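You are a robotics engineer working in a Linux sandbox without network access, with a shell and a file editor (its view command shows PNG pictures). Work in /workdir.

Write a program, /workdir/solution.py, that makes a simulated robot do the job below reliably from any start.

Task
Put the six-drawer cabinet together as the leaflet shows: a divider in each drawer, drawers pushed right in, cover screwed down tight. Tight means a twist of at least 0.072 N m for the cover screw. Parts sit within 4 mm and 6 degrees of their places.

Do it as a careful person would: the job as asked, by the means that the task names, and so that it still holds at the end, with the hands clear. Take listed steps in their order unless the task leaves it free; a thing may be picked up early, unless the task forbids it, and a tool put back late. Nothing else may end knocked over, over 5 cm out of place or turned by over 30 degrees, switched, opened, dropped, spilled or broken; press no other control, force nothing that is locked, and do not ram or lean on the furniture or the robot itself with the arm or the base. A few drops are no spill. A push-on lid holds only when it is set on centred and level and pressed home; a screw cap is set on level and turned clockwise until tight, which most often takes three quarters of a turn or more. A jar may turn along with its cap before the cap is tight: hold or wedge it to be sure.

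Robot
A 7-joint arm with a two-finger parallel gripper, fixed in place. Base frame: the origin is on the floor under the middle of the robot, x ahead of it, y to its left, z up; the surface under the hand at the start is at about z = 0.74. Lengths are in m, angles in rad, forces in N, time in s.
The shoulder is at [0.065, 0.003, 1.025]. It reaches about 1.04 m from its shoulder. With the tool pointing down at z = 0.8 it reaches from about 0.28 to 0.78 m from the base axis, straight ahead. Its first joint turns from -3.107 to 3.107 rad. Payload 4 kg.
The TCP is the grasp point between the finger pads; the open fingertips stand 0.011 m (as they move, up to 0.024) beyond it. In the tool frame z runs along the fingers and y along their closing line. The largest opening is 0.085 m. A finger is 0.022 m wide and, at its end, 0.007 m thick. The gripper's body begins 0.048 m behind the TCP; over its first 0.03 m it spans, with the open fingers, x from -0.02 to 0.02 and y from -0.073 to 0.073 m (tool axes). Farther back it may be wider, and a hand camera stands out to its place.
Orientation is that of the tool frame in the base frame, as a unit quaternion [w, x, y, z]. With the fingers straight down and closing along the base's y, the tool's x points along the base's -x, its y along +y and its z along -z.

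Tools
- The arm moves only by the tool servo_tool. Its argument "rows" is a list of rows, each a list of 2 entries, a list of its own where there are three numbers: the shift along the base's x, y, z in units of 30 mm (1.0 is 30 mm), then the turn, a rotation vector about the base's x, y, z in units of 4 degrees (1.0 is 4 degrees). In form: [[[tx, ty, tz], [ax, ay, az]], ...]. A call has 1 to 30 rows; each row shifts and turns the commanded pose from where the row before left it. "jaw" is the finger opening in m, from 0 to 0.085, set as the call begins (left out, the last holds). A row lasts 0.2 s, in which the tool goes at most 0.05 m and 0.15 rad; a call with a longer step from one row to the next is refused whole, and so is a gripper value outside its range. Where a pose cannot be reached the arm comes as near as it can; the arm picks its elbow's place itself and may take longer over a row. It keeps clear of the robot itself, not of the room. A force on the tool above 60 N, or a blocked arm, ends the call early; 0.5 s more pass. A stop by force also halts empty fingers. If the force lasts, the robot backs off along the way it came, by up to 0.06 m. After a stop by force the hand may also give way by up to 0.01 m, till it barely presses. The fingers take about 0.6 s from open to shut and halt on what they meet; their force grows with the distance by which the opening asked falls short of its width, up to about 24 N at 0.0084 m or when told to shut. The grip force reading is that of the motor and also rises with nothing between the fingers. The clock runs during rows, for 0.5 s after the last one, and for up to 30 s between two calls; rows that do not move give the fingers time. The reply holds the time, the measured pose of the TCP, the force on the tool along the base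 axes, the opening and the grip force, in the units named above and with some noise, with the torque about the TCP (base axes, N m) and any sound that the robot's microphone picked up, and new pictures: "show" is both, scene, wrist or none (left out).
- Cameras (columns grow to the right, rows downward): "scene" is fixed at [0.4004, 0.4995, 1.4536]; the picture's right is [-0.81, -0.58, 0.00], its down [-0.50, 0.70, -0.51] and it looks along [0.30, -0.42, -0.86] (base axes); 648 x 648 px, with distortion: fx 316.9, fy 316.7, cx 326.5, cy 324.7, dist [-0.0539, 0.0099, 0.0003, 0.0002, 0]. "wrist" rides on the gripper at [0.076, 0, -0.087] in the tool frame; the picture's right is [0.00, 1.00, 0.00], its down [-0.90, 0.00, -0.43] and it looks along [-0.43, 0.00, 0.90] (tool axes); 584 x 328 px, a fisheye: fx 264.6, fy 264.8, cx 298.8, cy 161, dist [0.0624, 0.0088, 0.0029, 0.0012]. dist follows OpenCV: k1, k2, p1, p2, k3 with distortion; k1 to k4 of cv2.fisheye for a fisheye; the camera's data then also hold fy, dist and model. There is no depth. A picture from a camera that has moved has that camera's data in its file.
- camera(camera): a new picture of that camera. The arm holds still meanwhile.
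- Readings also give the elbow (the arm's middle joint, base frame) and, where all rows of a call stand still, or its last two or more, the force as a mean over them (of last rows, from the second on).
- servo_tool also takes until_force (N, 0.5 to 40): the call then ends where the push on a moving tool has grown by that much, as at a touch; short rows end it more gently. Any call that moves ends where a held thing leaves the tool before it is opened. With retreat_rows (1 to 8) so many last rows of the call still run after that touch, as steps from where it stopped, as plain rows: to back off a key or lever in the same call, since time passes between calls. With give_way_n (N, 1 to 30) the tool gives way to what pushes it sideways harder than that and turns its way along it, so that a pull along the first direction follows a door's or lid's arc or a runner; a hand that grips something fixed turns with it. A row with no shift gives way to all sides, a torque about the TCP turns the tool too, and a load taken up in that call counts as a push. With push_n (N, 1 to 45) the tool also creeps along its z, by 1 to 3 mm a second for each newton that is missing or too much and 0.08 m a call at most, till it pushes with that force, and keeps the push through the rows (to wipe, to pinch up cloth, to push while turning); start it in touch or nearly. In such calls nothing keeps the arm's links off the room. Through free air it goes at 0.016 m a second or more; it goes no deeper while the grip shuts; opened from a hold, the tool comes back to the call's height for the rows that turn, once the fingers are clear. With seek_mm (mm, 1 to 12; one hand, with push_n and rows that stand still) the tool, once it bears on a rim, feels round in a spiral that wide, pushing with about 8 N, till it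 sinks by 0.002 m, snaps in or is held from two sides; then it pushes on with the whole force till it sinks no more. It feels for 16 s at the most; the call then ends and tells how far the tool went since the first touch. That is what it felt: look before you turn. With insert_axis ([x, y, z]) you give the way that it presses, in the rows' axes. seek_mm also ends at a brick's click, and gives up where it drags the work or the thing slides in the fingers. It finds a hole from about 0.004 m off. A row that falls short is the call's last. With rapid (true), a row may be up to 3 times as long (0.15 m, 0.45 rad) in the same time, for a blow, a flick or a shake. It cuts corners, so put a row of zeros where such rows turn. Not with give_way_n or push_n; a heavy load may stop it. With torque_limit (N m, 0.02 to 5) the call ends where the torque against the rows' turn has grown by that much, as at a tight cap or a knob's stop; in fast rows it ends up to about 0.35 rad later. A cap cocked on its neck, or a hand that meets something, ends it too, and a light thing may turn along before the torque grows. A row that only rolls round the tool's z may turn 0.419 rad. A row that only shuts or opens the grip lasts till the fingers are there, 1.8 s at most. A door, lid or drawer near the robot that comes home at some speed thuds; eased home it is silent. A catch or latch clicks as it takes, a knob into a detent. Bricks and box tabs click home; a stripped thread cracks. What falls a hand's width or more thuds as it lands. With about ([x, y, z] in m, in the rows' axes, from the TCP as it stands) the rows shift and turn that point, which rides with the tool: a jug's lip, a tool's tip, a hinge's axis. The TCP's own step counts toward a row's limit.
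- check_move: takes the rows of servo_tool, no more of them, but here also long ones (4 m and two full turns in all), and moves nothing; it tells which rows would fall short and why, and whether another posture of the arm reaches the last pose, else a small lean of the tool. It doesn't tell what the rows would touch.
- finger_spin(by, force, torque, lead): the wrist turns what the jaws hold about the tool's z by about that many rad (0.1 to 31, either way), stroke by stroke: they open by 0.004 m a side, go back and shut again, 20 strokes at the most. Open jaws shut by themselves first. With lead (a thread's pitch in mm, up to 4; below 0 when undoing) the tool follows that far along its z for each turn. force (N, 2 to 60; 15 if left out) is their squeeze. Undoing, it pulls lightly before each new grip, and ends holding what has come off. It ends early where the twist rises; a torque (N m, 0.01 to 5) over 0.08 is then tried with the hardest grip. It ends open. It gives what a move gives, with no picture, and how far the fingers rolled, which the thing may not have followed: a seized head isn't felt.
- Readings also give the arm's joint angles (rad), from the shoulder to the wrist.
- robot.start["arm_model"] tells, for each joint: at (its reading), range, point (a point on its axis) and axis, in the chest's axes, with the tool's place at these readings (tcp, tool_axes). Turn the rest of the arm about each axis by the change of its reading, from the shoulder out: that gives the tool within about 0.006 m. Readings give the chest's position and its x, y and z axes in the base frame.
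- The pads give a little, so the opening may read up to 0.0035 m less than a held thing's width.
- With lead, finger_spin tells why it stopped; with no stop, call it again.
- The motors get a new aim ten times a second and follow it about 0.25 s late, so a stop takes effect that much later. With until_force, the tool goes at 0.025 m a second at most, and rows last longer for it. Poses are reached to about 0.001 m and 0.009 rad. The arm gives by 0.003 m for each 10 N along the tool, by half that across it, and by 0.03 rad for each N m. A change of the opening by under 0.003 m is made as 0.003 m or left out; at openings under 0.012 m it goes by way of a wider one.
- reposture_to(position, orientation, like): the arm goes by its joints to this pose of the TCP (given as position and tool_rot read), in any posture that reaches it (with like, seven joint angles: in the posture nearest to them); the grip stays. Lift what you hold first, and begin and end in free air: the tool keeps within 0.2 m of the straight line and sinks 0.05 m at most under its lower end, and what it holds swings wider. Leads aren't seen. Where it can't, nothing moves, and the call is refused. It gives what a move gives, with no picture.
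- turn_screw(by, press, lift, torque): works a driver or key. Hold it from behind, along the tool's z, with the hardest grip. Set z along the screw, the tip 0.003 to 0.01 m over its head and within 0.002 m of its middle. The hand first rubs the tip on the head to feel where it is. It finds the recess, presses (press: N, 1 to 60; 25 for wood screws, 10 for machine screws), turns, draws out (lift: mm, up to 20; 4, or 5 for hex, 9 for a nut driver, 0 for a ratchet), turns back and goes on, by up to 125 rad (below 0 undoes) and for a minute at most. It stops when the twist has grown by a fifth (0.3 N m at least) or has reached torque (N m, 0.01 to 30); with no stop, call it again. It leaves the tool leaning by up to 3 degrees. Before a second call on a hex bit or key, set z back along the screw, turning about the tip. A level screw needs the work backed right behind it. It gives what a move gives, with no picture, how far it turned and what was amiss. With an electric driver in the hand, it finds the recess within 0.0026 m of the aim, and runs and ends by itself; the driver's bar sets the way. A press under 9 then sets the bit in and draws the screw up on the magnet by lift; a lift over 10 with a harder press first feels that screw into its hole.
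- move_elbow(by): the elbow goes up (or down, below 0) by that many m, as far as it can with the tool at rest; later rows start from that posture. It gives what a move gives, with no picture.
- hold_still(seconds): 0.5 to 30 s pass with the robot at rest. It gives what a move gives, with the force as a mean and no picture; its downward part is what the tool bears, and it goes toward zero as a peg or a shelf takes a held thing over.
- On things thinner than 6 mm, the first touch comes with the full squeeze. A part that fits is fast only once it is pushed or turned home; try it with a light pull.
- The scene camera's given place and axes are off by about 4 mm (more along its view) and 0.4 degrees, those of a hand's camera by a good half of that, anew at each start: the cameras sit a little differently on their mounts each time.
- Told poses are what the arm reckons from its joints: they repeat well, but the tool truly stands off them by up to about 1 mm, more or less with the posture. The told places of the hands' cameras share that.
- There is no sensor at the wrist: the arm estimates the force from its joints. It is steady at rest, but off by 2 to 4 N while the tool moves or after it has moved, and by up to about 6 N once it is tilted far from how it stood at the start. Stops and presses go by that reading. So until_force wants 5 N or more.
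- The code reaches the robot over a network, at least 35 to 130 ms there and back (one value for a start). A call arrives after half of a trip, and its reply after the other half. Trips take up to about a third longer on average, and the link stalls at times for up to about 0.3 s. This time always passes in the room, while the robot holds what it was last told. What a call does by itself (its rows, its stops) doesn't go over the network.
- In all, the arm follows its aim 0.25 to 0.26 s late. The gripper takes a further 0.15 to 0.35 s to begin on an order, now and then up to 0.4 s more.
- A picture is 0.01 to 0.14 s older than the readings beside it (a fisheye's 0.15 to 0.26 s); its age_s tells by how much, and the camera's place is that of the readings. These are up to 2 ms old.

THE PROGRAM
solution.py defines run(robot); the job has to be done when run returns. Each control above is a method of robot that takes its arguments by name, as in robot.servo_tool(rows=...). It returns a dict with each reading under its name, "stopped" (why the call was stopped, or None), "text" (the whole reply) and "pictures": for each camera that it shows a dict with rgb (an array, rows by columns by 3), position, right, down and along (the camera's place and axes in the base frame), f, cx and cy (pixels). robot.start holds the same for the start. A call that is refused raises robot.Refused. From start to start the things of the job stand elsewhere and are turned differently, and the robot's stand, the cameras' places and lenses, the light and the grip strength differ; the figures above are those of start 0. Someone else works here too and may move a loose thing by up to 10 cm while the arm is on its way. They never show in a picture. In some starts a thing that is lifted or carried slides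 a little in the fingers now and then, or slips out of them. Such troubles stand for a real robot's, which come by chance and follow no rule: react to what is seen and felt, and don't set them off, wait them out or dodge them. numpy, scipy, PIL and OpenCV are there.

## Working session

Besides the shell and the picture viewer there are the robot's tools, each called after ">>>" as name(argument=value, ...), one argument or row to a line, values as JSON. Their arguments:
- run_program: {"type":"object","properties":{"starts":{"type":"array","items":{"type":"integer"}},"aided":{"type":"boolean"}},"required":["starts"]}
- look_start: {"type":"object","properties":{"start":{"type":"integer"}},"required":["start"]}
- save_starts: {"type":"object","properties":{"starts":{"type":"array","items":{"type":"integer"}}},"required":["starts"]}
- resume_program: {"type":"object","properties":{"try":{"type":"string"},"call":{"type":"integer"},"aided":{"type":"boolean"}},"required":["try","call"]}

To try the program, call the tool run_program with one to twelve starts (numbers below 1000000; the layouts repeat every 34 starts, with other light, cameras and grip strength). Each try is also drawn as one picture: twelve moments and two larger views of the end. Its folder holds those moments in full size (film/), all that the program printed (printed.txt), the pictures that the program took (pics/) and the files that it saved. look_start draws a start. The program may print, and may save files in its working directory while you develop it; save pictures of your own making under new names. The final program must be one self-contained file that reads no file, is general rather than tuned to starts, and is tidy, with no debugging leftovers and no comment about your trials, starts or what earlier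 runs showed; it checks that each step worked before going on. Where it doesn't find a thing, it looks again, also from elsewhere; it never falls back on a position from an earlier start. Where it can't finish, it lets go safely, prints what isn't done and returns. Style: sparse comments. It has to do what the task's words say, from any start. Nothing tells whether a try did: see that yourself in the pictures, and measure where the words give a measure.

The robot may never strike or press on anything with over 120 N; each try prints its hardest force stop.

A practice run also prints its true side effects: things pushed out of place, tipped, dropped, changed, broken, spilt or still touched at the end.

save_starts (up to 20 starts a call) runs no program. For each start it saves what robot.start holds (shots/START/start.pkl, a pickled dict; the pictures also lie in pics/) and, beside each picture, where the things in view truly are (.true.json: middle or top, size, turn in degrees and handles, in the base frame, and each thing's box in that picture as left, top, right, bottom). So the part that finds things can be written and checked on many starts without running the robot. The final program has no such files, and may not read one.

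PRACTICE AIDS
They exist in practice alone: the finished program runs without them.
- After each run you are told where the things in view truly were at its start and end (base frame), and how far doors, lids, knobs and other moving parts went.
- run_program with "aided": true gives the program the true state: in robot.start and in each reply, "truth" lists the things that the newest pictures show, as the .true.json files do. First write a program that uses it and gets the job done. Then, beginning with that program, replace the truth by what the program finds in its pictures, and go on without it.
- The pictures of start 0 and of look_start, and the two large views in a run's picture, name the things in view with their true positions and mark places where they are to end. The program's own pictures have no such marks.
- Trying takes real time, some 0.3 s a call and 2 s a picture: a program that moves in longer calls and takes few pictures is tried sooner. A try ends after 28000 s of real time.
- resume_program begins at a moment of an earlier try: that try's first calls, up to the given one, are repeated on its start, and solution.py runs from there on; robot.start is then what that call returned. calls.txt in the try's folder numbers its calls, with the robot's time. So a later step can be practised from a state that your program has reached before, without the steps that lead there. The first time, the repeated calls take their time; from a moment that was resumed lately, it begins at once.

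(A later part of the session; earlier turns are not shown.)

```bash
cd /workdir && sed -n 290,560p src/f_cell.py
```

```text
        T, share, count = fit(root.whole(), root.pose, [view], doubt, pose(root.centre), others)
        if share < 0.35 or count < 12:
            root.misses += 1
            if root.misses % 2 == 0 and (root.kind.grips or root.shape is STAND and root.load):
                self.lose((root.load or [root])[0], 'is not where it was')
            raise Mishap('the %s is not where it was' % root.name)
        root.move_to(T)
        if root.load:
            self.refine(part, view, slack(1, 1, 0, rz=0.7))

    def refine(self, part, view, doubt):
        T, share, count = fit(part.shape, part.pose, [view], doubt, others=self.near(part))
        if share > 0.4 and count > 15:
            part.move_to(T)
        return share

    def measure_held(self, view, ends=True):
        part, grip = self.held, self.grip
        pivot, edge_on = view.tool @ shift(z=fingertip(grip.width) - 0.008), part.kind.holder and grip.width < 0.004
        if grip.sort and (edge_on or part.shape is SCREW):
            return
        if edge_on or part.shape is SCREW:
            doubt = slack(0, 1, 0, 0.3, 0, 0.8) if edge_on else slack(1.5, 0.7, 0.5, 1.5, 3)
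            T, share, _ = fit(part.shape, view.tool @ self.hold, [view], doubt, pivot, self.near(part))
        else:
            T, share, _ = fit_held(part.shape, view.tool @ self.hold, view, pivot, self.near(part))
        if share < 0.3:
            raise Mishap('the %s is not in the hand as meant' % part.name)
        if edge_on and ends and abs(plate_end(part, T, view, self.tone)) > 2 * MM:
            raise Slid('the %s has slid in the fingers' % part.name)
        self.hold = inv(view.tool) @ T
        part.move_to(T)

    def sight(self, part, grip):
        """Goes over a part and makes sure of its pose from there."""
        aside = 0.03 if part.kind.holder and part.base else 0
        if aside and part.shape is PANEL:
            views = self.eyes_on(part.centre, 0.22, 3)
            self.measure(part.base, views[-1], slack(7, 7, 0.5, rz=3))
            part.move_to(fit(PANEL, part.pose, views, slack(12, 1, 0, 1.5, 0, 1), others=self.near(part))[0])
        view = self.look(*self.route(self.arm.within_reach(part.pose @ grip.pose @ shift(0, aside, -0.055))), jaw=grip.opening)
        if part.fallen:
            self.refine(part, view, slack(0.5, 0.5, 0.5, 0.3, 0.3, 0.3))
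            return
        self.measure(part.base or part, view, slack(7, 7, 0.5, rz=3))
        if part.base and self.refine(part, view, slack(8 if part.shape is DIVIDER else 1, 1.2, 0, rz=1.5)) < 0.4:
            self.lose(part, 'is not in its holder')
        if not part.kind.even and facing(part.shape, part.pose, [view], self.near(part)) < -0.1:
            part.move_to(part.pose @ ABOUT)
            raise Slid('the %s faces the other way' % part.name)

    def take(self, part, grip):
        self.sight(part, grip)
        goal, fine = part.pose @ grip.pose, part.shape is SCREW or part.fallen
        self.go(goal @ shift(z=-0.045), goal @ shift(z=-0.03), pace=0.015)
        if fine:
            view = self.look(goal @ shift(z=-0.006), pace=0.005, until_force=8)
            if part.shape is SCREW:
                self.measure(part.base or part, view, slack(1.5, 1.5, 0.3, rz=2))
            goal = part.pose @ grip.pose
            self.go(shift(z=0.002) @ goal)
            self.arm.settle(shift(z=0.002) @ goal, [fingertip(grip.width) * UP], 0.5 * MM)
            goal = shift(z=goal[2, 3] - self.arm.tool[2, 3]) @ self.arm.aim
        if not self.move(goal, pace=0.002 if fine else 0.005, rest=1, until_force=8) and gap(goal, self.arm.tool)[0] > 2.5 * MM:
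            raise Mishap('the fingers meet something at the %s' % part.name)
        self.arm.open(0, 'wrist')
        view = self.view()
        self.held, self.hold, self.grip = part, inv(view.tool) @ part.pose, grip
        self.hold[1, 3] = inv(grip.pose)[1, 3]
        try:
            if not max(0.5 * grip.width, grip.width - 0.004) < self.arm.width < grip.width + 0.002:
                raise Mishap('the fingers have missed the %s' % part.name)
            self.measure_held(view, False)
        except Mishap as mishap:
            self.release(part.base)
            part.misses += 1
            if part.kind.grips:
                self.lose(part, 'is not taken')
            raise mishap
        self.origin = part.base and (part.base, inv(part.base.pose) @ part.pose)
        part.rest_on(None)
        self.go(shift(z=0.035) @ self.arm.aim, pace=0.008)

    def release(self, base):
        self.arm.open(self.grip.opening - 0.003)
        self.held.rest_on(base)
        self.held = None

    def back_off(self, **options):
        return self.look(self.arm.within_reach(self.arm.aim @ shift(z=-0.055)), pace=0.015, **options)

    def slot_in(self, holder, seat):
        """Lowers the held plate into a slot of its holder, feeling for the slot if it bears on the rim."""
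        def over(rise):
            return self.tool_for(holder.pose @ shift(z=rise) @ seat)

        def proud():
            return (self.arm.tool - over(0))[2, 3]

        depth = TOPS[holder.name] - apply(seat, self.held.shape.corners)[:, 2].min()
        for attempt in range(3):
            view = self.look(*([] if attempt else self.route(over(depth + 0.045))), over(depth + 0.045))
            self.measure_held(view, False)
            self.measure(holder, view, slack(7, 7, 0.5, rz=3))
            self.measure(holder, self.look(over(depth + 0.017), pace=0.01), slack(2, 2, 0.5, rz=1))
            self.move(over(depth + 0.007), pace=0.005, until_force=8)
            self.arm.settle(over(depth + 0.007), [self.hold[:3, 3]], 0.4 * MM)
            self.move(shift(z=-depth - 0.008) @ self.arm.aim, pace=0.003, until_force=7)
            if proud() > 0.0025:
                self.move(rest=3, push_n=8, seek_mm=2.5, insert_axis=[0, 0, -1])
            if proud() < 0.7 * depth:
                return
        raise Mishap('the %s does not go into its holder' % self.held.name)

    def put_back(self):
        """Returns a plate to its holder, where it settles level."""
        part, (holder, seat), self.origin = self.held, self.origin, None
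        self.slot_in(holder, seat)
        self.release(holder)
        part.move_to(holder.pose @ seat)
        self.back_off()

    def lay_down(self):
        """Lowers whatever the hand holds on to bare table, however it is held."""
        part, goal = self.held, self.arm.aim
        for _, place in self.places(part, len(part.kind.stances) - 1):
            T = pose((apply(place, part.shape.centre) - part.centre) * [1, 1, 0]) @ self.arm.aim
            T = shift(z=self.height + MM - apply(T, hand(self.grip.width)[1])[:, 2].min()) @ T
            if self.strain(T) + self.clash(T, self.grip.opening, part) < 0.8:
                goal = T
                self.go(*self.route(goal)[:-1])
                break
        self.move(goal, pace=0.005, until_force=6)
        self.release(None)
        part.fallen = True
        self.back_off()

    def tool_for(self, place):
        return place @ inv(self.hold)

    def insert(self, base, seat, depth):
        """Lowers the held part to a seat (a pose on the base) that it enters from so high up."""
        def over(rise, x=0.0, y=0.0):
            return self.tool_for(base.pose @ shift(x, y, rise) @ seat)

        def proud():
            return (apply(part.pose, foot) - apply(base.pose @ seat, foot))[:, 2].max()

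        part = self.held
        foot = part.shape.corners[np.argsort(apply(seat, part.shape.corners)[:, 2])[:4]]
        clear = max(depth + 0.035, self.height + 0.104 - (base.pose @ seat)[2, 3] if base.root() is self.frame else 0)
        for attempt, (x, y) in enumerate(np.array([(0, 0), (0, 0), (0, 0.7), (1, 0), (-1, 0), (0, -0.7)]) * MM):
            if part.shape is COVER:
                # The cover hides the frame unless it is turned across it.
                across = min((over(clear) @ turn(z=side * np.pi / 2) for side in (-1, 1)), key=lambda T: abs(self.arm.kin.joints(T)[6]))
                view = self.look(*([] if attempt else self.route(across)), across)
            else:
                view = self.look(*([] if attempt else self.route(over(clear))), over(clear))
            self.measure_held(view)
            self.measure(base, view, slack(5, 5, 0.5, rz=3))
            view = self.look(over(clear), over(depth + 0.005), pace=0.01, until_force=8)
            self.measure_held(view, part.shape is PANEL)
            if part.shape is not COVER:
                self.measure(base, view, slack(2, 2, 0.5, rz=1.5))
            self.go(over(depth + 0.0025, x, y))
            self.arm.settle(over(depth + 0.0025, x, y), apply(self.hold, foot), 0.55 * MM)
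            self.move(shift(z=-min(0.0085, depth + 0.004)) @ self.arm.aim, pace=0.002, until_force=6)
            self.measure_held(self.look(), part.shape is PANEL)
            if proud() < depth - 0.0025:
                # Once in, the panel keeps to the lips behind it, clear of the partitions.
                self.move(over(0.0005, x, y + 0.001 * (part.shape is PANEL)), pace=0.004, until_force=7)
                self.measure_held(self.look(), False)
                if proud() < 0.003:
                    return
            self.go(shift(z=max(0, over(depth + 0.005)[2, 3] - self.arm.aim[2, 3])) @ self.arm.aim, pace=0.008)
        raise Mishap('the %s does not go in' % part.name)

    def set_down(self, place):
        self.measure_held(self.look(*self.route(self.tool_for(shift(z=0.05) @ place))))
        self.go(self.tool_for(shift(z=0.01) @ place), pace=0.005, until_force=8)
        self.move(self.tool_for(shift(z=-0.0005) @ place), pace=0.002, until_force=6)
        part = self.held
        self.release(None)
        part.move_to(place)

    def holder_for(self, part, rank):
        return next(iter(self.named(part.kind.holder)), None) if rank + 1 < len(part.kind.stances) else None

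    def places(self, part, rank):
        """Free places for a part in the stances of this rank, each after its distance, the nearest first."""
        holder, stances, found = self.holder_for(part, rank), part.kind.stances[rank], []
        if holder:
            slots = [seat[1, 3] for seat in SEATS[holder.name] if all(gap(holder.pose @ seat, other.pose)[0] > 0.015 for other in holder.load)]
            return [(0, holder.pose @ shift(0, y, TOPS[holder.name]) @ half @ stance)
                    for y in slots for half in (np.eye(4), ABOUT) for stance in stances]
        free = (self.plan.share(['table'], [0.003]) > 0.5) | footprint(part.shape, part.pose, 0.012)
        for other in self.parts:
            if other is not part:
                free &= ~footprint(other.shape, other.pose, 0.004)
        free &= self.workplace(0.02)
        xy = np.stack(np.meshgrid(*[np.arange(-36, 37) * CELL] * 2, indexing='ij'), -1)
        step = 2 if part.shape is FRAME else 5
        for stance, swing in itertools.product(stances, np.arange(-12, 12) * 15 * DEG):
            half = np.abs(apply(stance, part.shape.corners)[:, :2]).max(0) + (0.03 if part.shape is SCREW else 0.012)
            yaw = yaw_of(part.pose @ inv(stance)) + swing
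            foot = (np.abs(xy @ turn(z=yaw)[:2, :2]) < half).all(2)
            fits = cv2.filter2D(np.float32(~free), -1, np.float32(foot)) < 0.5
            turned = flat(0, 0, self.height, yaw) @ stance
            found += [(np.linalg.norm(at - part.centre[:2]) + 0.05 * abs(swing), shift(*at) @ turned)
                      for at in GRID[::step, ::step][fits[::step, ::step]]]
        return sorted(found, key=lambda place: place[0])

    def onward(self, part, rank):
        """The ways from the stances of this rank to those of a better one."""
        ends = [place for lower in range(rank) for _, place in self.places(part, lower)[:100]]
        ways = handful([(grip.cost, grip, None) for grip in pinches(part.kind)], 60,
                       part.kind.stances[rank], sum(part.kind.stances[:rank], []))
        return [(cost + min([self.strain(end @ grip.pose) for end in ends if grip.suits(end, self.height)], default=9), grip, None)
                for cost, grip, _ in ways]

    def fetch(self, part, effort):
        """Moves a part to the best stance that one grip can give it, at a place from where going on takes little effort."""
        starts = [self.choose(part, part.pose, [(grip.cost, grip, None)]) for grip in pinches(part.kind)]
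        starts = [(cost + 0.3 * part.tries.count(grip.sort), grip, None) for cost, grip, _ in starts if cost < 3]
        for rank, stances in enumerate(part.kind.stances):
            usable, best = handful(starts, 30 if self.holder_for(part, rank) else 8, stances), (9, None, None)
            ways = self.onward(part, rank) if rank and usable else None
            for far, place in self.places(part, rank)[:4000] if usable else ():
                if 3 * far + usable[0][0] + 0.3 + 0.5 * bool(rank) > best[0]:
                    break
                cost, grip, _ = self.choose(part, place, [way for way in usable if way[0] + 3 * far + 0.3 < best[0]])
                if cost < 4 and cost + 3 * far < best[0]:
                    cost += 3 * far + (self.choose(part, place, ways)[0] if rank else effort(place))
                    best = min(best, (cost, grip, place), key=lambda option: option[0])
            if best[1]:
                part.tries.append(best[1].sort)
                return self.transfer(part, rank, *best[1:])
        self.lose(part, 'cannot be taken')

    def transfer(self, part, rank, grip, place):
        holder = self.holder_for(part, rank)
        self.take(part, grip)
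        if holder:
            seat = inv(holder.pose) @ place
            self.slot_in(holder, seat)
            self.release(None if rank else holder)
        else:
            self.set_down(place)
        part.fallen = bool(rank)
        view = self.back_off(jaw=grip.opening)
        if rank:
            if not self.examine(part, part.centre):
                self.lose(part, 'is not where it was put')
        elif holder:
            part.move_to(holder.pose @ shift(0, apply(seat, part.shape.centre)[1], 0.005))
        else:
            self.measure(part, view, slack(4, 4, 0.5, rz=3))

    def tidy(self, part):
        """Brings a fallen part back to its proper stance."""
        ways = [(grip.cost, grip, None) for grip in part.kind.grips]
        for _ in range(5):
            if part.fallen:
                self.fetch(part, lambda place: 0 if part.kind.holder else self.choose(part, place, ways)[0])
        if part.fallen:
            raise Mishap('the %s cannot be set upright' % part.name)
```

```bash
cd /workdir && cat src/g_job.py; cat dev/wrap.py; cat dev/r.sh; cat build.sh
```

```text
# ---------------------------------------------------------------- the job

class Job(Bench):
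    def __init__(self, robot):
        super().__init__(robot)
        self.step, self.tight, self.blanks = 'finding the parts', [], []

    def recover(self, trouble):
        """Frees the hand, finds out how things stand, and sets fallen parts right."""
        if self.held and self.held.kind.holder and self.origin:
            self.put_back()
        elif self.held:
            self.lay_down()
        elif self.arm.tool[2, 3] < self.height + 0.15:
            self.move(self.arm.within_reach(self.arm.aim @ shift(z=-0.04)), pace=0.01)
        for screw in self.named('screw'):
            if not screw.fitted:
                screw.rest_on(None)
                self.parts.remove(screw)
        if not isinstance(trouble, Slid):
            self.survey()
        for part in sorted(self.parts, key=lambda part: -part.centre[2]):
            self.tidy(part)

    def roomy(self, place, spare):
        """Whether the arm reaches all over the frame at this place."""
        points = apply(place, np.array([(-94, 0, 160), (94, 0, 160), (-57, -54, 145), (57, -54, 145), (-22, 52, 175), (22, 52, 175)]) * MM)
        return all(self.arm.kin.spare(tool_pose(p, 0)) > spare and self.arm.kin.polar(p)[0] > 0.24 + spare for p in points)

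    def pick(self, loose, base, seats):
        """Takes the handiest of the loose parts so that it can go to one of the seats on the base; gives that seat."""
        ways = self.ways_to(loose[0], [base.pose @ seat for seat in seats])
        ways = [(cost, grip, inv(base.pose) @ end) for cost, grip, end in ways]
        for _ in range(3 * bool(ways)):
            cost, grip, seat, part = min(((*self.choose(part, part.pose, ways), part) for part in loose),
                                         key=lambda option: (option[0], self.arm.kin.polar(option[3].centre)[0]))
            if cost < 3:
                self.take(part, grip)
                return seat
            if part.shape is not SCREW:
                self.survey()
            least = min([way[0] for way in ways if way[1].suits(part.kind.stances[0][0], 0)], default=0)
            self.fetch(part, lambda place: 3 * (self.choose(part, place, ways)[0] - least))
        raise Mishap('the %s cannot be taken' % loose[0].name)

    def install(self, name, base, meant, depth, push=0):
        for part in base.load:
            if part.name == name and gap(base.pose @ meant, part.pose)[0] < 0.025:
                return part
        self.step = 'fitting a %s into the %s' % (name, base.name)
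        loose = [part for part in self.named(name) if not part.fitted]
        if not loose or base not in self.parts:
            raise Mishap('no %s is to be seen' % (base.name if loose else name))
        if not self.frame.load and not self.roomy(self.frame.pose, 0.012):
            self.fetch(self.frame, lambda place: 0 if self.roomy(place, 0.025) else np.inf)
        seat = self.pick(loose, base, [meant] + [meant @ ABOUT] * KINDS[name].even)
        part = self.held
        self.insert(base, seat, depth)
        if push:
            self.move(self.tool_for(base.pose @ shift(y=push, z=0.0005) @ seat), pace=0.002, rest=1, until_force=6)
        self.release(base)
        part.move_to(base.pose @ shift(y=push) @ meant)
        view = self.look(shift(z=0.05) @ self.arm.aim, pace=0.015)
        self.measure(base, view, slack(2, 2, 0.5, rz=1.5))
        if self.refine(part, view, slack(1.5, 3, 0, rz=1.5)) < 0.35:
            self.lose(part, 'does not sit right')
        return part

    def fill(self, name, base, floor):
        """Fits a row of drawers, each right back to the panel, and then their dividers."""
        y = DRAWER_HOME - (inv(self.frame.pose) @ base.pose)[1, 3]
        drawers = [self.install(name, base, shift(x, y - 0.0042, floor), 0.034, 0.0042) for x in BAYS]
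        for drawer in drawers:
            self.install('divider', drawer, shift(z=0.0033), 0.0287)
        return drawers

    def push_in(self, drawer):
        """Pushes a drawer in by its knob with shut fingers."""
        home = inv(self.frame.pose) @ drawer.pose
        start, home[1, 3] = home[1, 3], DRAWER_HOME + 0.001
        ways = [(abs(lean) / 50, Grip(shift(0, -0.063, 0.006) @ turn(x=lean * DEG) @ shift(y=-0.011) @ flat(0, 0, 0, yaw * DEG) @ DOWN, 0, 0), None)
                for lean in (0, 10, 20, 30) for yaw in (90, 270)]
        cost, grip, _ = self.choose(drawer, self.frame.pose @ shift(y=start - home[1, 3] - 0.008) @ home, ways)
        if cost < 3:
            before, goal = (self.frame.pose @ shift(y=y) @ home @ grip.pose for y in (start - home[1, 3] - 0.008, 0))
            self.go(*self.route(before @ shift(z=-0.055)), jaw=0)
            self.go(before, pace=0.005, until_force=8)
            self.move(goal, pace=0.002, rest=1, until_force=7)
            self.go(before, before @ shift(z=-0.055), pace=0.01)

    def inspect(self, drawers):
        """Looks a row over before it is covered: dividers in place, drawers right in."""
        for _ in range(3):
            views = self.eyes_on(drawers[1].centre, 0.22)
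            self.measure(self.frame, views[-1], slack(5, 5, 0.5, rz=3))
            for drawer in drawers:
                for part, doubt in [(drawer, slack(1.5, 12, 0, rz=2))] + [(part, slack(1, 1, 0, rz=1)) for part in drawer.load]:
                    T, share, _ = fit(part.shape, part.pose, views, doubt, others=self.near(part))
                    if share < 0.35:
                        self.lose(part, 'is out of its place')
                    part.move_to(T)
            out = [drawer for drawer in drawers if (inv(self.frame.pose) @ drawer.pose)[1, 3] < DRAWER_HOME - 0.002]
            if not out:
                return
            for drawer in out:
                self.push_in(drawer)
        raise Mishap('a drawer does not go right in')

    def find_screw(self):
        """A loose screw: one that stands in the rack, or else one that lies on the table or on a part."""
        for rack in self.named('rack'):
            views = self.eyes_on(apply(rack.pose, (0, 0.127, 0.02)), 0.18)
            self.measure(rack, views[-1], slack(5, 5, 0.5, rz=3))
            for x in (-0.018, 0.018):
                T, share, _ = fit(SCREW, rack.pose @ shift(x, 0.127, 0.0062), views, slack(1.5, 1.5, 0))
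                top = apply(T, [(0.002 * np.cos(a), 0.002 * np.sin(a), 0.0175) for a in range(6)])
                if share > 0.35 and np.mean([view.colours(top, self.tone) != COLOURS.index('wood') for view in views]) > 0.7:
                    return Part('screw', T, rack)
        self.survey()
        taken = np.any([footprint(part.shape, part.pose, 0.003) for part in self.parts], 0)
        specks = self.plan.specks('table', 0, taken | ~self.workplace(0.16))
        for part in self.parts:
            if part.name in TOPS:
                z = part.pose[2, 3] + TOPS[part.name] - self.height
                handle = footprint(Shape([[-58, 58, -12, 12, 0, 9]]), part.pose) & (part.shape is COVER)
                specks += [(0.6 * clarity, spot) for clarity, spot in self.plan.specks(part.kind.colour, z, handle | ~footprint(part.shape, part.pose))]
        doubtful = []
        for _, spot in sorted(specks, key=lambda speck: -speck[0] / (1 + sum(np.linalg.norm(speck[1] - old) < 0.01 for old in self.blanks)))[:6]:
            views = self.eyes_on(spot, 0.16)
            T, match = lying_screw(views, spot)
            if fit(SCREW, T, views, slack(1, 1, 0, rz=3), pose(spot), self.parts)[1] > 0.35:
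                doubtful.append((match, T))
                if match > 0.8:
                    break
            self.blanks.append(spot)
        match, T = max(doubtful, key=lambda option: option[0], default=(0, None))
        if match < 0.65:
            raise Mishap('no screw is to be seen')
        return Part('screw', T)

    def feel_in(self, cover, seat):
        """Taps the held screw on the cover till its tip sinks into the hole."""
        def over(rise, x=0.0, y=0.0):
            return self.tool_for(cover.pose @ shift(x, y, rise) @ seat)

        screw = self.held
        view = self.look(*self.route(over(0.03)))
        self.measure_held(view)
        self.measure(cover, view, slack(5, 5, 0.5, rz=3))
        # The first tap, beside the hole, tells how far the tip stands out.
        offsets = [(0, 7), (0, 0), (0, 0)] + [0.4 * np.sqrt(i) * np.array([np.cos(2.4 * i), np.sin(2.4 * i)]) for i in range(16)]
        rise = 0.006
        for tap, (x, y) in enumerate(np.array(offsets) * MM):
            aim = over(rise, x, y) if rise > 0 else over(rise, x / 2, y / 2)
            self.go(shift(z=max(0, aim[2, 3] - self.arm.aim[2, 3])) @ self.arm.aim, aim, pace=0.005)
            if tap:
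                self.arm.settle(aim, [self.hold[:3, 3]], 0.3 * MM)
            self.move(shift(z=-rise - 0.0085) @ self.arm.aim, pace=0.001, until_force=5)
            sunk = (cover.pose @ seat)[2, 3] - screw.pose[2, 3]
            if not tap and abs(sunk) > 0.005:
                raise Mishap('the screw has shifted in the fingers')
            if sunk > 0.0053:
                return
            # Part way down, the tip stands on the frame beside the thread.
            rise = -0.0025 if tap and sunk > 0.0028 else 0.0016
            if rise > 0 and (not tap or abs(sunk) > 0.001):
                view = self.look()
                self.measure(cover, view, slack(2, 2, 0.3, rz=1))
                sight = screw.pose[:3, 3] - view.camera[:3, 3]
                T = pose(sight * sunk / sight[2]) @ screw.pose
                T, share, _ = fit(SCREW, T, [view], slack(2.5, 1, 0, 1.5, 5), flat(*T[:3, 3], np.arctan2(sight[1], sight[0])))
                if share < 0.3:
                    raise Mishap('the screw has shifted in the fingers')
                self.hold = inv(view.tool) @ T
        raise Mishap('the screw does not go in')

    def over_hole(self, cover, hole, rise, swing):
        at = apply(cover.pose, hole[:3, 3])
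        return tool_pose(at + rise * UP, np.pi + self.arm.kin.polar(at)[1] + swing * DEG)

    def head_height(self, cover, hole, swings):
        """How high a screw's head tops the cover at this hole, seen from these sides; None if there is none."""
        views = []
        for swing in swings:
            goal = self.arm.within_reach(self.over_hole(cover, hole, 0.045, swing))
            view = self.look(*(self.route(goal) if gap(goal, self.arm.aim)[0] > 0.05 else [goal]), jaw=0.03)
            self.measure(cover, view, slack(3, 3, 0.3, rz=1.5))
            view.camera, view.tool = inv(cover.pose @ hole) @ view.camera, inv(cover.pose @ hole) @ view.tool
            views.append(view)
        T, share, _ = fit(HEAD, shift(z=0.007), views, slack(1.5, 1.5, 5))
        return T[2, 3] if share > 0.45 else None

    def spin(self, cover, hole, rise, **how):
        """Turns the screw with the fingertips so high over the cover; tells whether its twist stopped them."""
        goal = self.over_hole(cover, hole, rise + fingertip(0.0085), -60)
        self.go(shift(z=0.012) @ goal, jaw=0.02)
        self.go(shift(z=0.002) @ goal, pace=0.003, until_force=8)
        self.arm.settle(shift(z=0.002) @ goal, [fingertip(0.0085) * UP], 0.35 * MM)
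        self.move(shift(z=goal[2, 3] - self.arm.tool[2, 3]) @ self.arm.aim, pace=0.001, until_force=6)
        stop = self.arm.note(self.robot.finger_spin(**how))['stopped'] or ''
        self.go(shift(z=0.015) @ self.arm.aim, pace=0.008, jaw=0.02)
        if 'nothing' in stop:
            raise Mishap('the fingers have missed the screw')
        return 'twist' in stop or 'too hard' in stop

    def tighten(self, screw, cover, hole):
        """Spins the screw down till its head bears on the cover and the hardest grip has twice failed to turn it on."""
        firm = 0
        for _ in range(14):
            height = self.head_height(cover, hole, (80, -80)) or self.head_height(cover, hole, (-40, 30, 110))
            if not height:
                self.lose(screw, 'does not stand in its hole')
            if height > 0.0065:
                self.spin(cover, hole, height - 0.005, by=15, lead=0.7, torque=0.1)
            elif self.spin(cover, hole, 0.0005, by=5 if firm else 15, lead=0.05, torque=0.12) or firm:
                firm += height < 0.005
            if firm == 2:
                return
        raise Mishap('the screw does not get tight')

    def screw_in(self, cover, hole):
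        self.step = 'screwing the cover down'
        screw = next((part for part in cover.load if gap(part.pose, cover.pose @ hole)[0] < 0.025), None)
        if not screw:
            screw = self.find_screw()
            self.parts.append(screw)
            self.feel_in(cover, self.pick([screw], cover, [hole @ turn(z=yaw * DEG) for yaw in range(0, 360, 20)]))
            self.release(cover)
            screw.pose = cover.pose @ hole @ shift(z=-0.009)
            self.go(shift(z=0.02) @ self.arm.aim, pace=0.008)
        if screw not in self.tight:
            self.tighten(screw, cover, hole)
            self.tight.append(screw)

    def assemble(self):
        """Does the leaflet's steps in their order, passing over those that are done."""
        self.install('back panel', self.frame, shift(0, 0.0515, 0.0156), 0.0724)
        base, floor = self.frame, 0.0156
        for drawer, lid, seat, depth in [('blue drawer', 'shelf', shift(0, -0.0025, 0.0498), 0.0382),
                                         ('yellow drawer', 'cover', shift(z=0.086), 0.004)]:
            if not any(part.fitted for part in self.named(lid)):
                self.inspect(self.fill(drawer, base, floor))
            base, floor = self.install(lid, self.frame, seat, depth), 0.0035
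        holes = [shift(x, 0, 0.007) for x in (-0.094, 0.094)]
        for hole in sorted(holes, key=lambda hole: -self.arm.kin.polar((base.pose @ hole)[:3, 3])[0]):
            self.screw_in(base, hole)

    def work(self):
        """Assembles, putting things right after each mishap, for as long as it gets on; gives the mishap that ended it."""
        trouble, most, patience = None, -1, 0
        while True:
            try:
                self.recover(trouble)
                return self.assemble()
            except (Mishap, self.robot.Refused) as mishap:
                trouble = mishap
            done = sum(part.fitted for part in self.parts) + len(self.tight)
            most, patience = (done, 10) if done > most else (most, patience - 1)
            if not patience:
                return trouble

    def withdraw(self):
        """Lets go of anything still held and takes the hand clear."""
        for step in (lambda: self.held and self.lay_down(),
                     lambda: self.go(*self.route(self.eye_on(np.r_[0.45, 0, self.height], 0.45))[:-1], jaw=0.05)):
            try:
                step()
            except (Mishap, self.robot.Refused) as mishap:
                print('Could not withdraw in good order: %s.' % mishap)


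def run(robot):
    job = Job(robot)
    trouble = job.work()
    job.withdraw()
    if trouble:
        print('Not done: %s and the steps after it; %s.' % (job.step, trouble))
    else:
        print('The cabinet is assembled.')


# ---- dev logging
import pickle, traceback, time
FUSE = [None]; JOB = [None]; PLAN = [lambda part: None]; LOG = []; LINES = []; CALL = [0]; TRUTH = [None]; NOW = [0]
def say(*a): LINES.append('%4d %5.0f ' % (CALL[0], NOW[0]) + ' '.join(str(x) for x in a))
def six(D): return '(%.1f %.1f %.1f | %.1f %.1f %.1f)' % (*(D[:3, 3] * 1e3), *(rotvec(D) / DEG))
SHN = {id(v): k for k, v in list(globals().items()) if isinstance(v, Shape)}
class Spy:
    def __init__(s, r): s.r = r; s.start = r.start; s.Refused = r.Refused
    def drop(s, k):
        rows = k['rows']
        if FUSE[0] >= len(rows): FUSE[0] -= len(rows); return s.r.servo_tool(**k)
        n, FUSE[0] = FUSE[0], None; Z = [[[0, 0, 0], [0, 0, 0]]]
        if n: s.r.servo_tool(**dict(k, rows=rows[:n], show='none')); CALL[0] += 1
        s.r.servo_tool(rows=(rows[n:n + 3] + Z * 3)[:3], jaw=min(0.085, JOB[0].grip.width + 0.012), until_force=10) if 'until_force' in k else s.r.servo_tool(rows=(rows[n:n + 3] + Z * 3)[:3], jaw=min(0.085, JOB[0].grip.width + 0.012))
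        s.r.servo_tool(rows=Z * 3); CALL[0] += 2
        rep = s.r.servo_tool(rows=Z, jaw=0, show=k.get('show', 'none')); rep['stopped'] = 'INJECTED at z %.0f' % (rep['position'][2] * 1e3 - 740); return rep
    def __getattr__(s, n):
        f = getattr(s.r, n)
        def g(**k):
            try: rep = s.drop(k) if n == 'servo_tool' and FUSE[0] is not None and JOB[0].held and 'jaw' not in k else f(**k)
            except s.Refused as e: say('REFUSED', n, str(e)[:200]); raise
            CALL[0] += 1; NOW[0] = rep.get('time', NOW[0])
            if rep.get('truth'): TRUTH[0] = rep['truth']; LOG.append(('truth', CALL[0], rep['truth']))
            for p in (rep.get('pictures') or {}).values(): p['call'] = CALL[0]
            extra = [l for l in rep.get('text', '').split('\n') if not l.startswith(('time', 'position', 'tool_rot', 'force:', 'torque:', 'width', 'grasp_force', 'joint angles', 'elbow', 'chest', 'truth', 'pictures', 'picture', 'mean force', 'joints allow')) and l.strip()]
            if 'as much as was asked' in (rep.get('stopped') or ''): say('  touch', rep['stopped'][11:17], 'z%.1f' % (rep['position'][2] * 1e3 - 740))
            elif rep.get('stopped') or extra: say('  !', n, 'z%.0f' % (rep.get('position', [0, 0, 0])[2] * 1e3 - 740), (rep.get('stopped') or '')[:60], '|'.join(e for e in extra if not e.startswith('stopped'))[:130])
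            LOG.append(('call', CALL[0], n, k, {a: b for a, b in rep.items() if a not in ('pictures', 'truth', 'text')}))
            return rep
        return g
_View = View.__init__
def _vi(s, reply, *a, **k):
    _View(s, reply, *a, **k); picture = s.lens; s.call = picture.get('call', 0)
    LOG.append(('view', s.call, dict({a: b for a, b in picture.items() if a != 'rgb'}, tcp=reply['position']), s.width))
View.__init__ = _vi
_fit = fit; QUIET = [0]
def nm(sh): return SHN.get(id(sh)) or (sh.boxes, sh.points, sh.tangents)
def lab(sh): return SHN.get(id(sh), 'whole%d' % len(sh.boxes))
def fit(shape, T, views, doubt, pivot=None, others=(), **k):
    r = _fit(shape, T, views, doubt, pivot, others, **k); P = T if pivot is None else pivot
    if not QUIET[0]:
        say('   fit', len(LOG), lab(shape), six(inv(P) @ r[0] @ inv(T) @ P), '%.2f/%d' % r[1:3])
        LOG.append(('fit', CALL[0], nm(shape), T, [(v.call, v.camera) for v in views], doubt, pivot, [(SHN.get(id(o.shape)), o.pose) for o in others], r))
    return r
def quiet(f):
    def g(*a, **k):
        QUIET[0] += 1
        try: return f(*a, **k)
        finally: QUIET[0] -= 1
    return g
_fh = quiet(fit_held)
def fit_held(shape, T, view, pivot, others):
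    r = _fh(shape, T, view, pivot, others); P = pivot
    say('   HELD', len(LOG), SHN.get(id(shape)), six(inv(P) @ r[0] @ inv(T) @ P), '%.2f/%d' % r[1:3])
    LOG.append(('fit', CALL[0], SHN.get(id(shape)), T, [(view.call, view.camera)], None, pivot, [(SHN.get(id(o.shape)), o.pose) for o in others], r))
    return r
_pe = plate_end
def plate_end(*a):
    r = _pe(*a); say('   end %.1f' % (r * 1e3)); return r
_cal = quiet(calibrate)
def calibrate(*a):
    r = _cal(*a); say('calibrate', six(inv(MOUNT) @ r[0]), round(r[1], 4)); return r
_facing = facing
def facing(shape, *a):
    r = _facing(shape, *a)
    if not QUIET[0]: say('   facing', SHN.get(id(shape)), round(r, 2))
    return r
_find = quiet(Bench.find)
def _c(s, part, *a):
    r = _find(s, part, *a); T = part.pose; FOUND.append('%s %.2f(%.0f,%.0f,%.0f)' % (part.name[:5], r, T[0, 3] * 1e3, T[1, 3] * 1e3, yaw_of(T) / DEG)); return r
Bench.find = _c; FOUND = []
_sv = Bench.survey
def _s(s, *a):
    try: return _sv(s, *a)
    finally: say('found', ' '.join(FOUND)); FOUND.clear()
Bench.survey = _s
_move = Arm.move
def _m(s, *g, **k):
    r = _move(s, *g, **k)
    if g and VERBOSE: say('   mv', 'err', six(inv(pose(g[-1][:3, 3])) @ s.tool @ inv(pose(axes=g[-1][:3, :3]))), 'z%.1f' % (s.tool[2, 3] * 1e3 - 740), 'F', s.force.round(1).tolist(), 'w%.1f' % (s.width * 1e3), 'q%.1f %.1f' % (s.joints[2], s.joints[6]))
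    return r
Arm.move = _m
_settle = Arm.settle
def _st(s, goal, points, tol):
    global VERBOSE
    c, v, VERBOSE = CALL[0], VERBOSE, 0; e = lambda: np.linalg.norm((apply(goal, points) - apply(s.tool, points))[:, :2], axis=1).max() * 1e3
    a = e(); r = _settle(s, goal, points, tol); VERBOSE = v; say('   settle %.2f -> %.2f in %d' % (a, e(), CALL[0] - c)); return r
Arm.settle = _st
def trace(cls, n):
    f = getattr(cls, n)
    def g(s, *a, **k):
        JOB[0] = s
        if n in ('install', 'screw_in') and not s.held and not (LOG[-1][0] == 'snap'): LOG.append(('snap', CALL[0], snap(s)))
        if n == 'take': FUSE[0] = None; a[0].t0 = NOW[0]
        if n != 'install': say(n, *[x.name if isinstance(x, Part) else x if isinstance(x, (str, int)) else 'w%.0f c%.2f %s' % (x.width * 1e3, x.cost, x.sort) if isinstance(x, Grip) else '' for x in a])
        c = CALL[0]
        try: r = f(s, *a, **k)
        except Mishap as e:
            if not hasattr(e, 'said'): e.said = 1; say('  MISHAP in', n, e)
            raise
        if n == 'take': FUSE[0] = PLAN[0](a[0])
        if n == 'release': FUSE[0] = None
        if n == 'install' and CALL[0] > c: say('  => ', r.name, six(inv(s.frame.pose) @ r.pose))
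        return r
    setattr(cls, n, g)
for n in ('take', 'insert', 'release', 'install', 'fetch', 'put_back', 'slot_in', 'lay_down', 'recover', 'set_down', 'screw_in', 'tighten', 'find_screw', 'feel_in', 'transfer', 'inspect', 'push_in', 'hunt'):
    trace(Job, n)
_loc = quiet(locate)
def locate(part, views, far, spot, height, table, parts):
    t = time.process_time(); r = _loc(part, views, far, spot, height, table, parts)
    say('LOCATE', len(LOG), part.name, 'spot', (spot * 1e3).round().tolist(), 'at', (apply(r[0], part.shape.centre) * 1e3).round(1).tolist(), 'up', r[0][2, :3].round(2).tolist(), 'merit %.2f' % r[1], '%.0fs' % (time.process_time() - t))
    LOG.append(('locate', CALL[0], part.name, [(v.call, v.camera) for v in views], spot, height, table, [(p.name, p.pose) for p in parts], r, [(v.call, v.camera) for v in far]))
    return r
_hh = Job.head_height
def _h(s, *a):
    r = _hh(s, *a); say('head', r and round(r * 1e3, 1)); return r
Job.head_height = _h
_ls = lying_screw
def lying_screw(*a):
    r = _ls(*a); say('   lying', apply(r[0], SCREW.centre)[:2].round(4).tolist(), round(np.arctan2(r[0][1, 2], r[0][0, 2]) / DEG), round(float(r[1]), 2)); return r
_sp = Plan.specks
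def _k(s, *a):
    r = _sp(s, *a); say('specks', a[0], [(round(float(c), 1), *p[:2].round(3).tolist()) for c, p in sorted(r, key=lambda x: -x[0])[:6]]); return r
Plan.specks = _k
def snap(J):
    al = list(dict.fromkeys(J.kit + J.parts))
    return dict(mount=J.mount, height=J.height, tone=J.tone, worked=J.worked, room=J.room, clutter=np.float16(J.fixtures.data), tight=[al.index(p) for p in J.tight],
                parts=[(p.name, p.pose, al.index(p.base) if p.base else -1, p.fallen, p in J.parts) for p in al])
def unsnap(robot, S):
    J = Job(robot); J.mount, J.height, J.tone, J.worked, J.clutter = S['mount'], S['height'], S['tone'], S['worked'], cKDTree(np.float64(S['clutter']))
    al = J.kit + [Part(p[0]) for p in S['parts'][len(J.kit):]]; J.fixtures = J.clutter; J.room = S['room']; J.tight = [al[i] for i in S['tight']]
    for p, (n, T, b, f, k) in zip(al, S['parts']): p.pose, p.fallen = T, f; p.rest_on(al[b] if b >= 0 else None)
    J.parts = [p for p, r in zip(al, S['parts']) if r[4]]; return J
_sv2 = Bench.survey
def _s2(s):
    if s.fixtures is not None: LOG.append(('snap', CALL[0], snap(s)))
    return _sv2(s)
Bench.survey = _s2
_print = print
def print(*a): say('PRINT', *a); _print(*a)
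_run = run
def run(robot):
    t = time.process_time()
    try: (MAIN if 'MAIN' in globals() else _run)(Spy(robot))
    except Exception: say('END', ' '.join(traceback.format_exc().split())[-500:]); _print(LINES[-1][-70:])
    say('cpu', round(time.process_time() - t))
    open('log.txt', 'w').write('\n'.join(LINES) + '\n'); pickle.dump(LOG, open('log.pkl', 'wb'))
#!/bin/bash
# compact report
for d in "$@"; do for r in /workdir/runs/$d; do echo "== $(basename $r)"; python - $r <<'P'
import sys,re
L=open(sys.argv[1]+'/log.txt').read().split('\n'); out=[]; taps=0; infeel=0
for l in L:
    t=l[11:].strip(); c=l[:4].strip()
    if t.startswith('feel_in'): infeel=1; taps=0
    if infeel and t.startswith('touch'): taps+=1; continue
    if infeel and (t.startswith('release') or 'MISHAP' in t): infeel=0; out.append('taps%d'%taps)
    if t.startswith('head'): out.append('h'+t[5:])
    elif 'finger_spin' in t: out.append('s'+re.search(r'rolled: (\S+?)\|',t+'|').group(1)[:4]+('!' if 'twist' in t or 'hard' in t else ''))
    elif t.startswith('touch'): out.append('T%s:%s'%(c,t.split('z')[-1][:-2]))
    elif t.startswith('take'): out.append('['+t[5:8]+']')
    elif t.startswith('MISHAP'): out.append('\n %s !! %s'%(c,t[10:90]))
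    elif t.startswith('!'): out.append('\n %s %s'%(c,t[:75]))
    elif t.startswith(('transfer','lay_down','put_back','push_in','REFUSED','nudge')): out.append('<%s %s>'%(c,t[:50]))
    elif t.startswith('LOCATE'): out.append('\n %s %s'%(c,re.sub(r'spot.*?\] ','',t)[:-3]))
    elif t.startswith('lying') and 'lying' not in (out or [''])[-1][:0]: out.append('ly'+t.split()[-1])
    elif t.startswith(('END','PRINT','cpu','RESULT')): out.append('\n %s %s'%(l[:10],t[:400]))
print(' '.join(out))
P
done; done
#!/bin/bash
# build.sh final | dev [extra.py]
cd /workdir
if [ "$1" = final ]; then cat src/*.py > solution.py; else (cat src/*.py; echo "VERBOSE = ${V:-0}"; cat dev/wrap.py $2) > solution.py; fi
python -c "import ast;ast.parse(open('solution.py').read())" && wc -l solution.py
```

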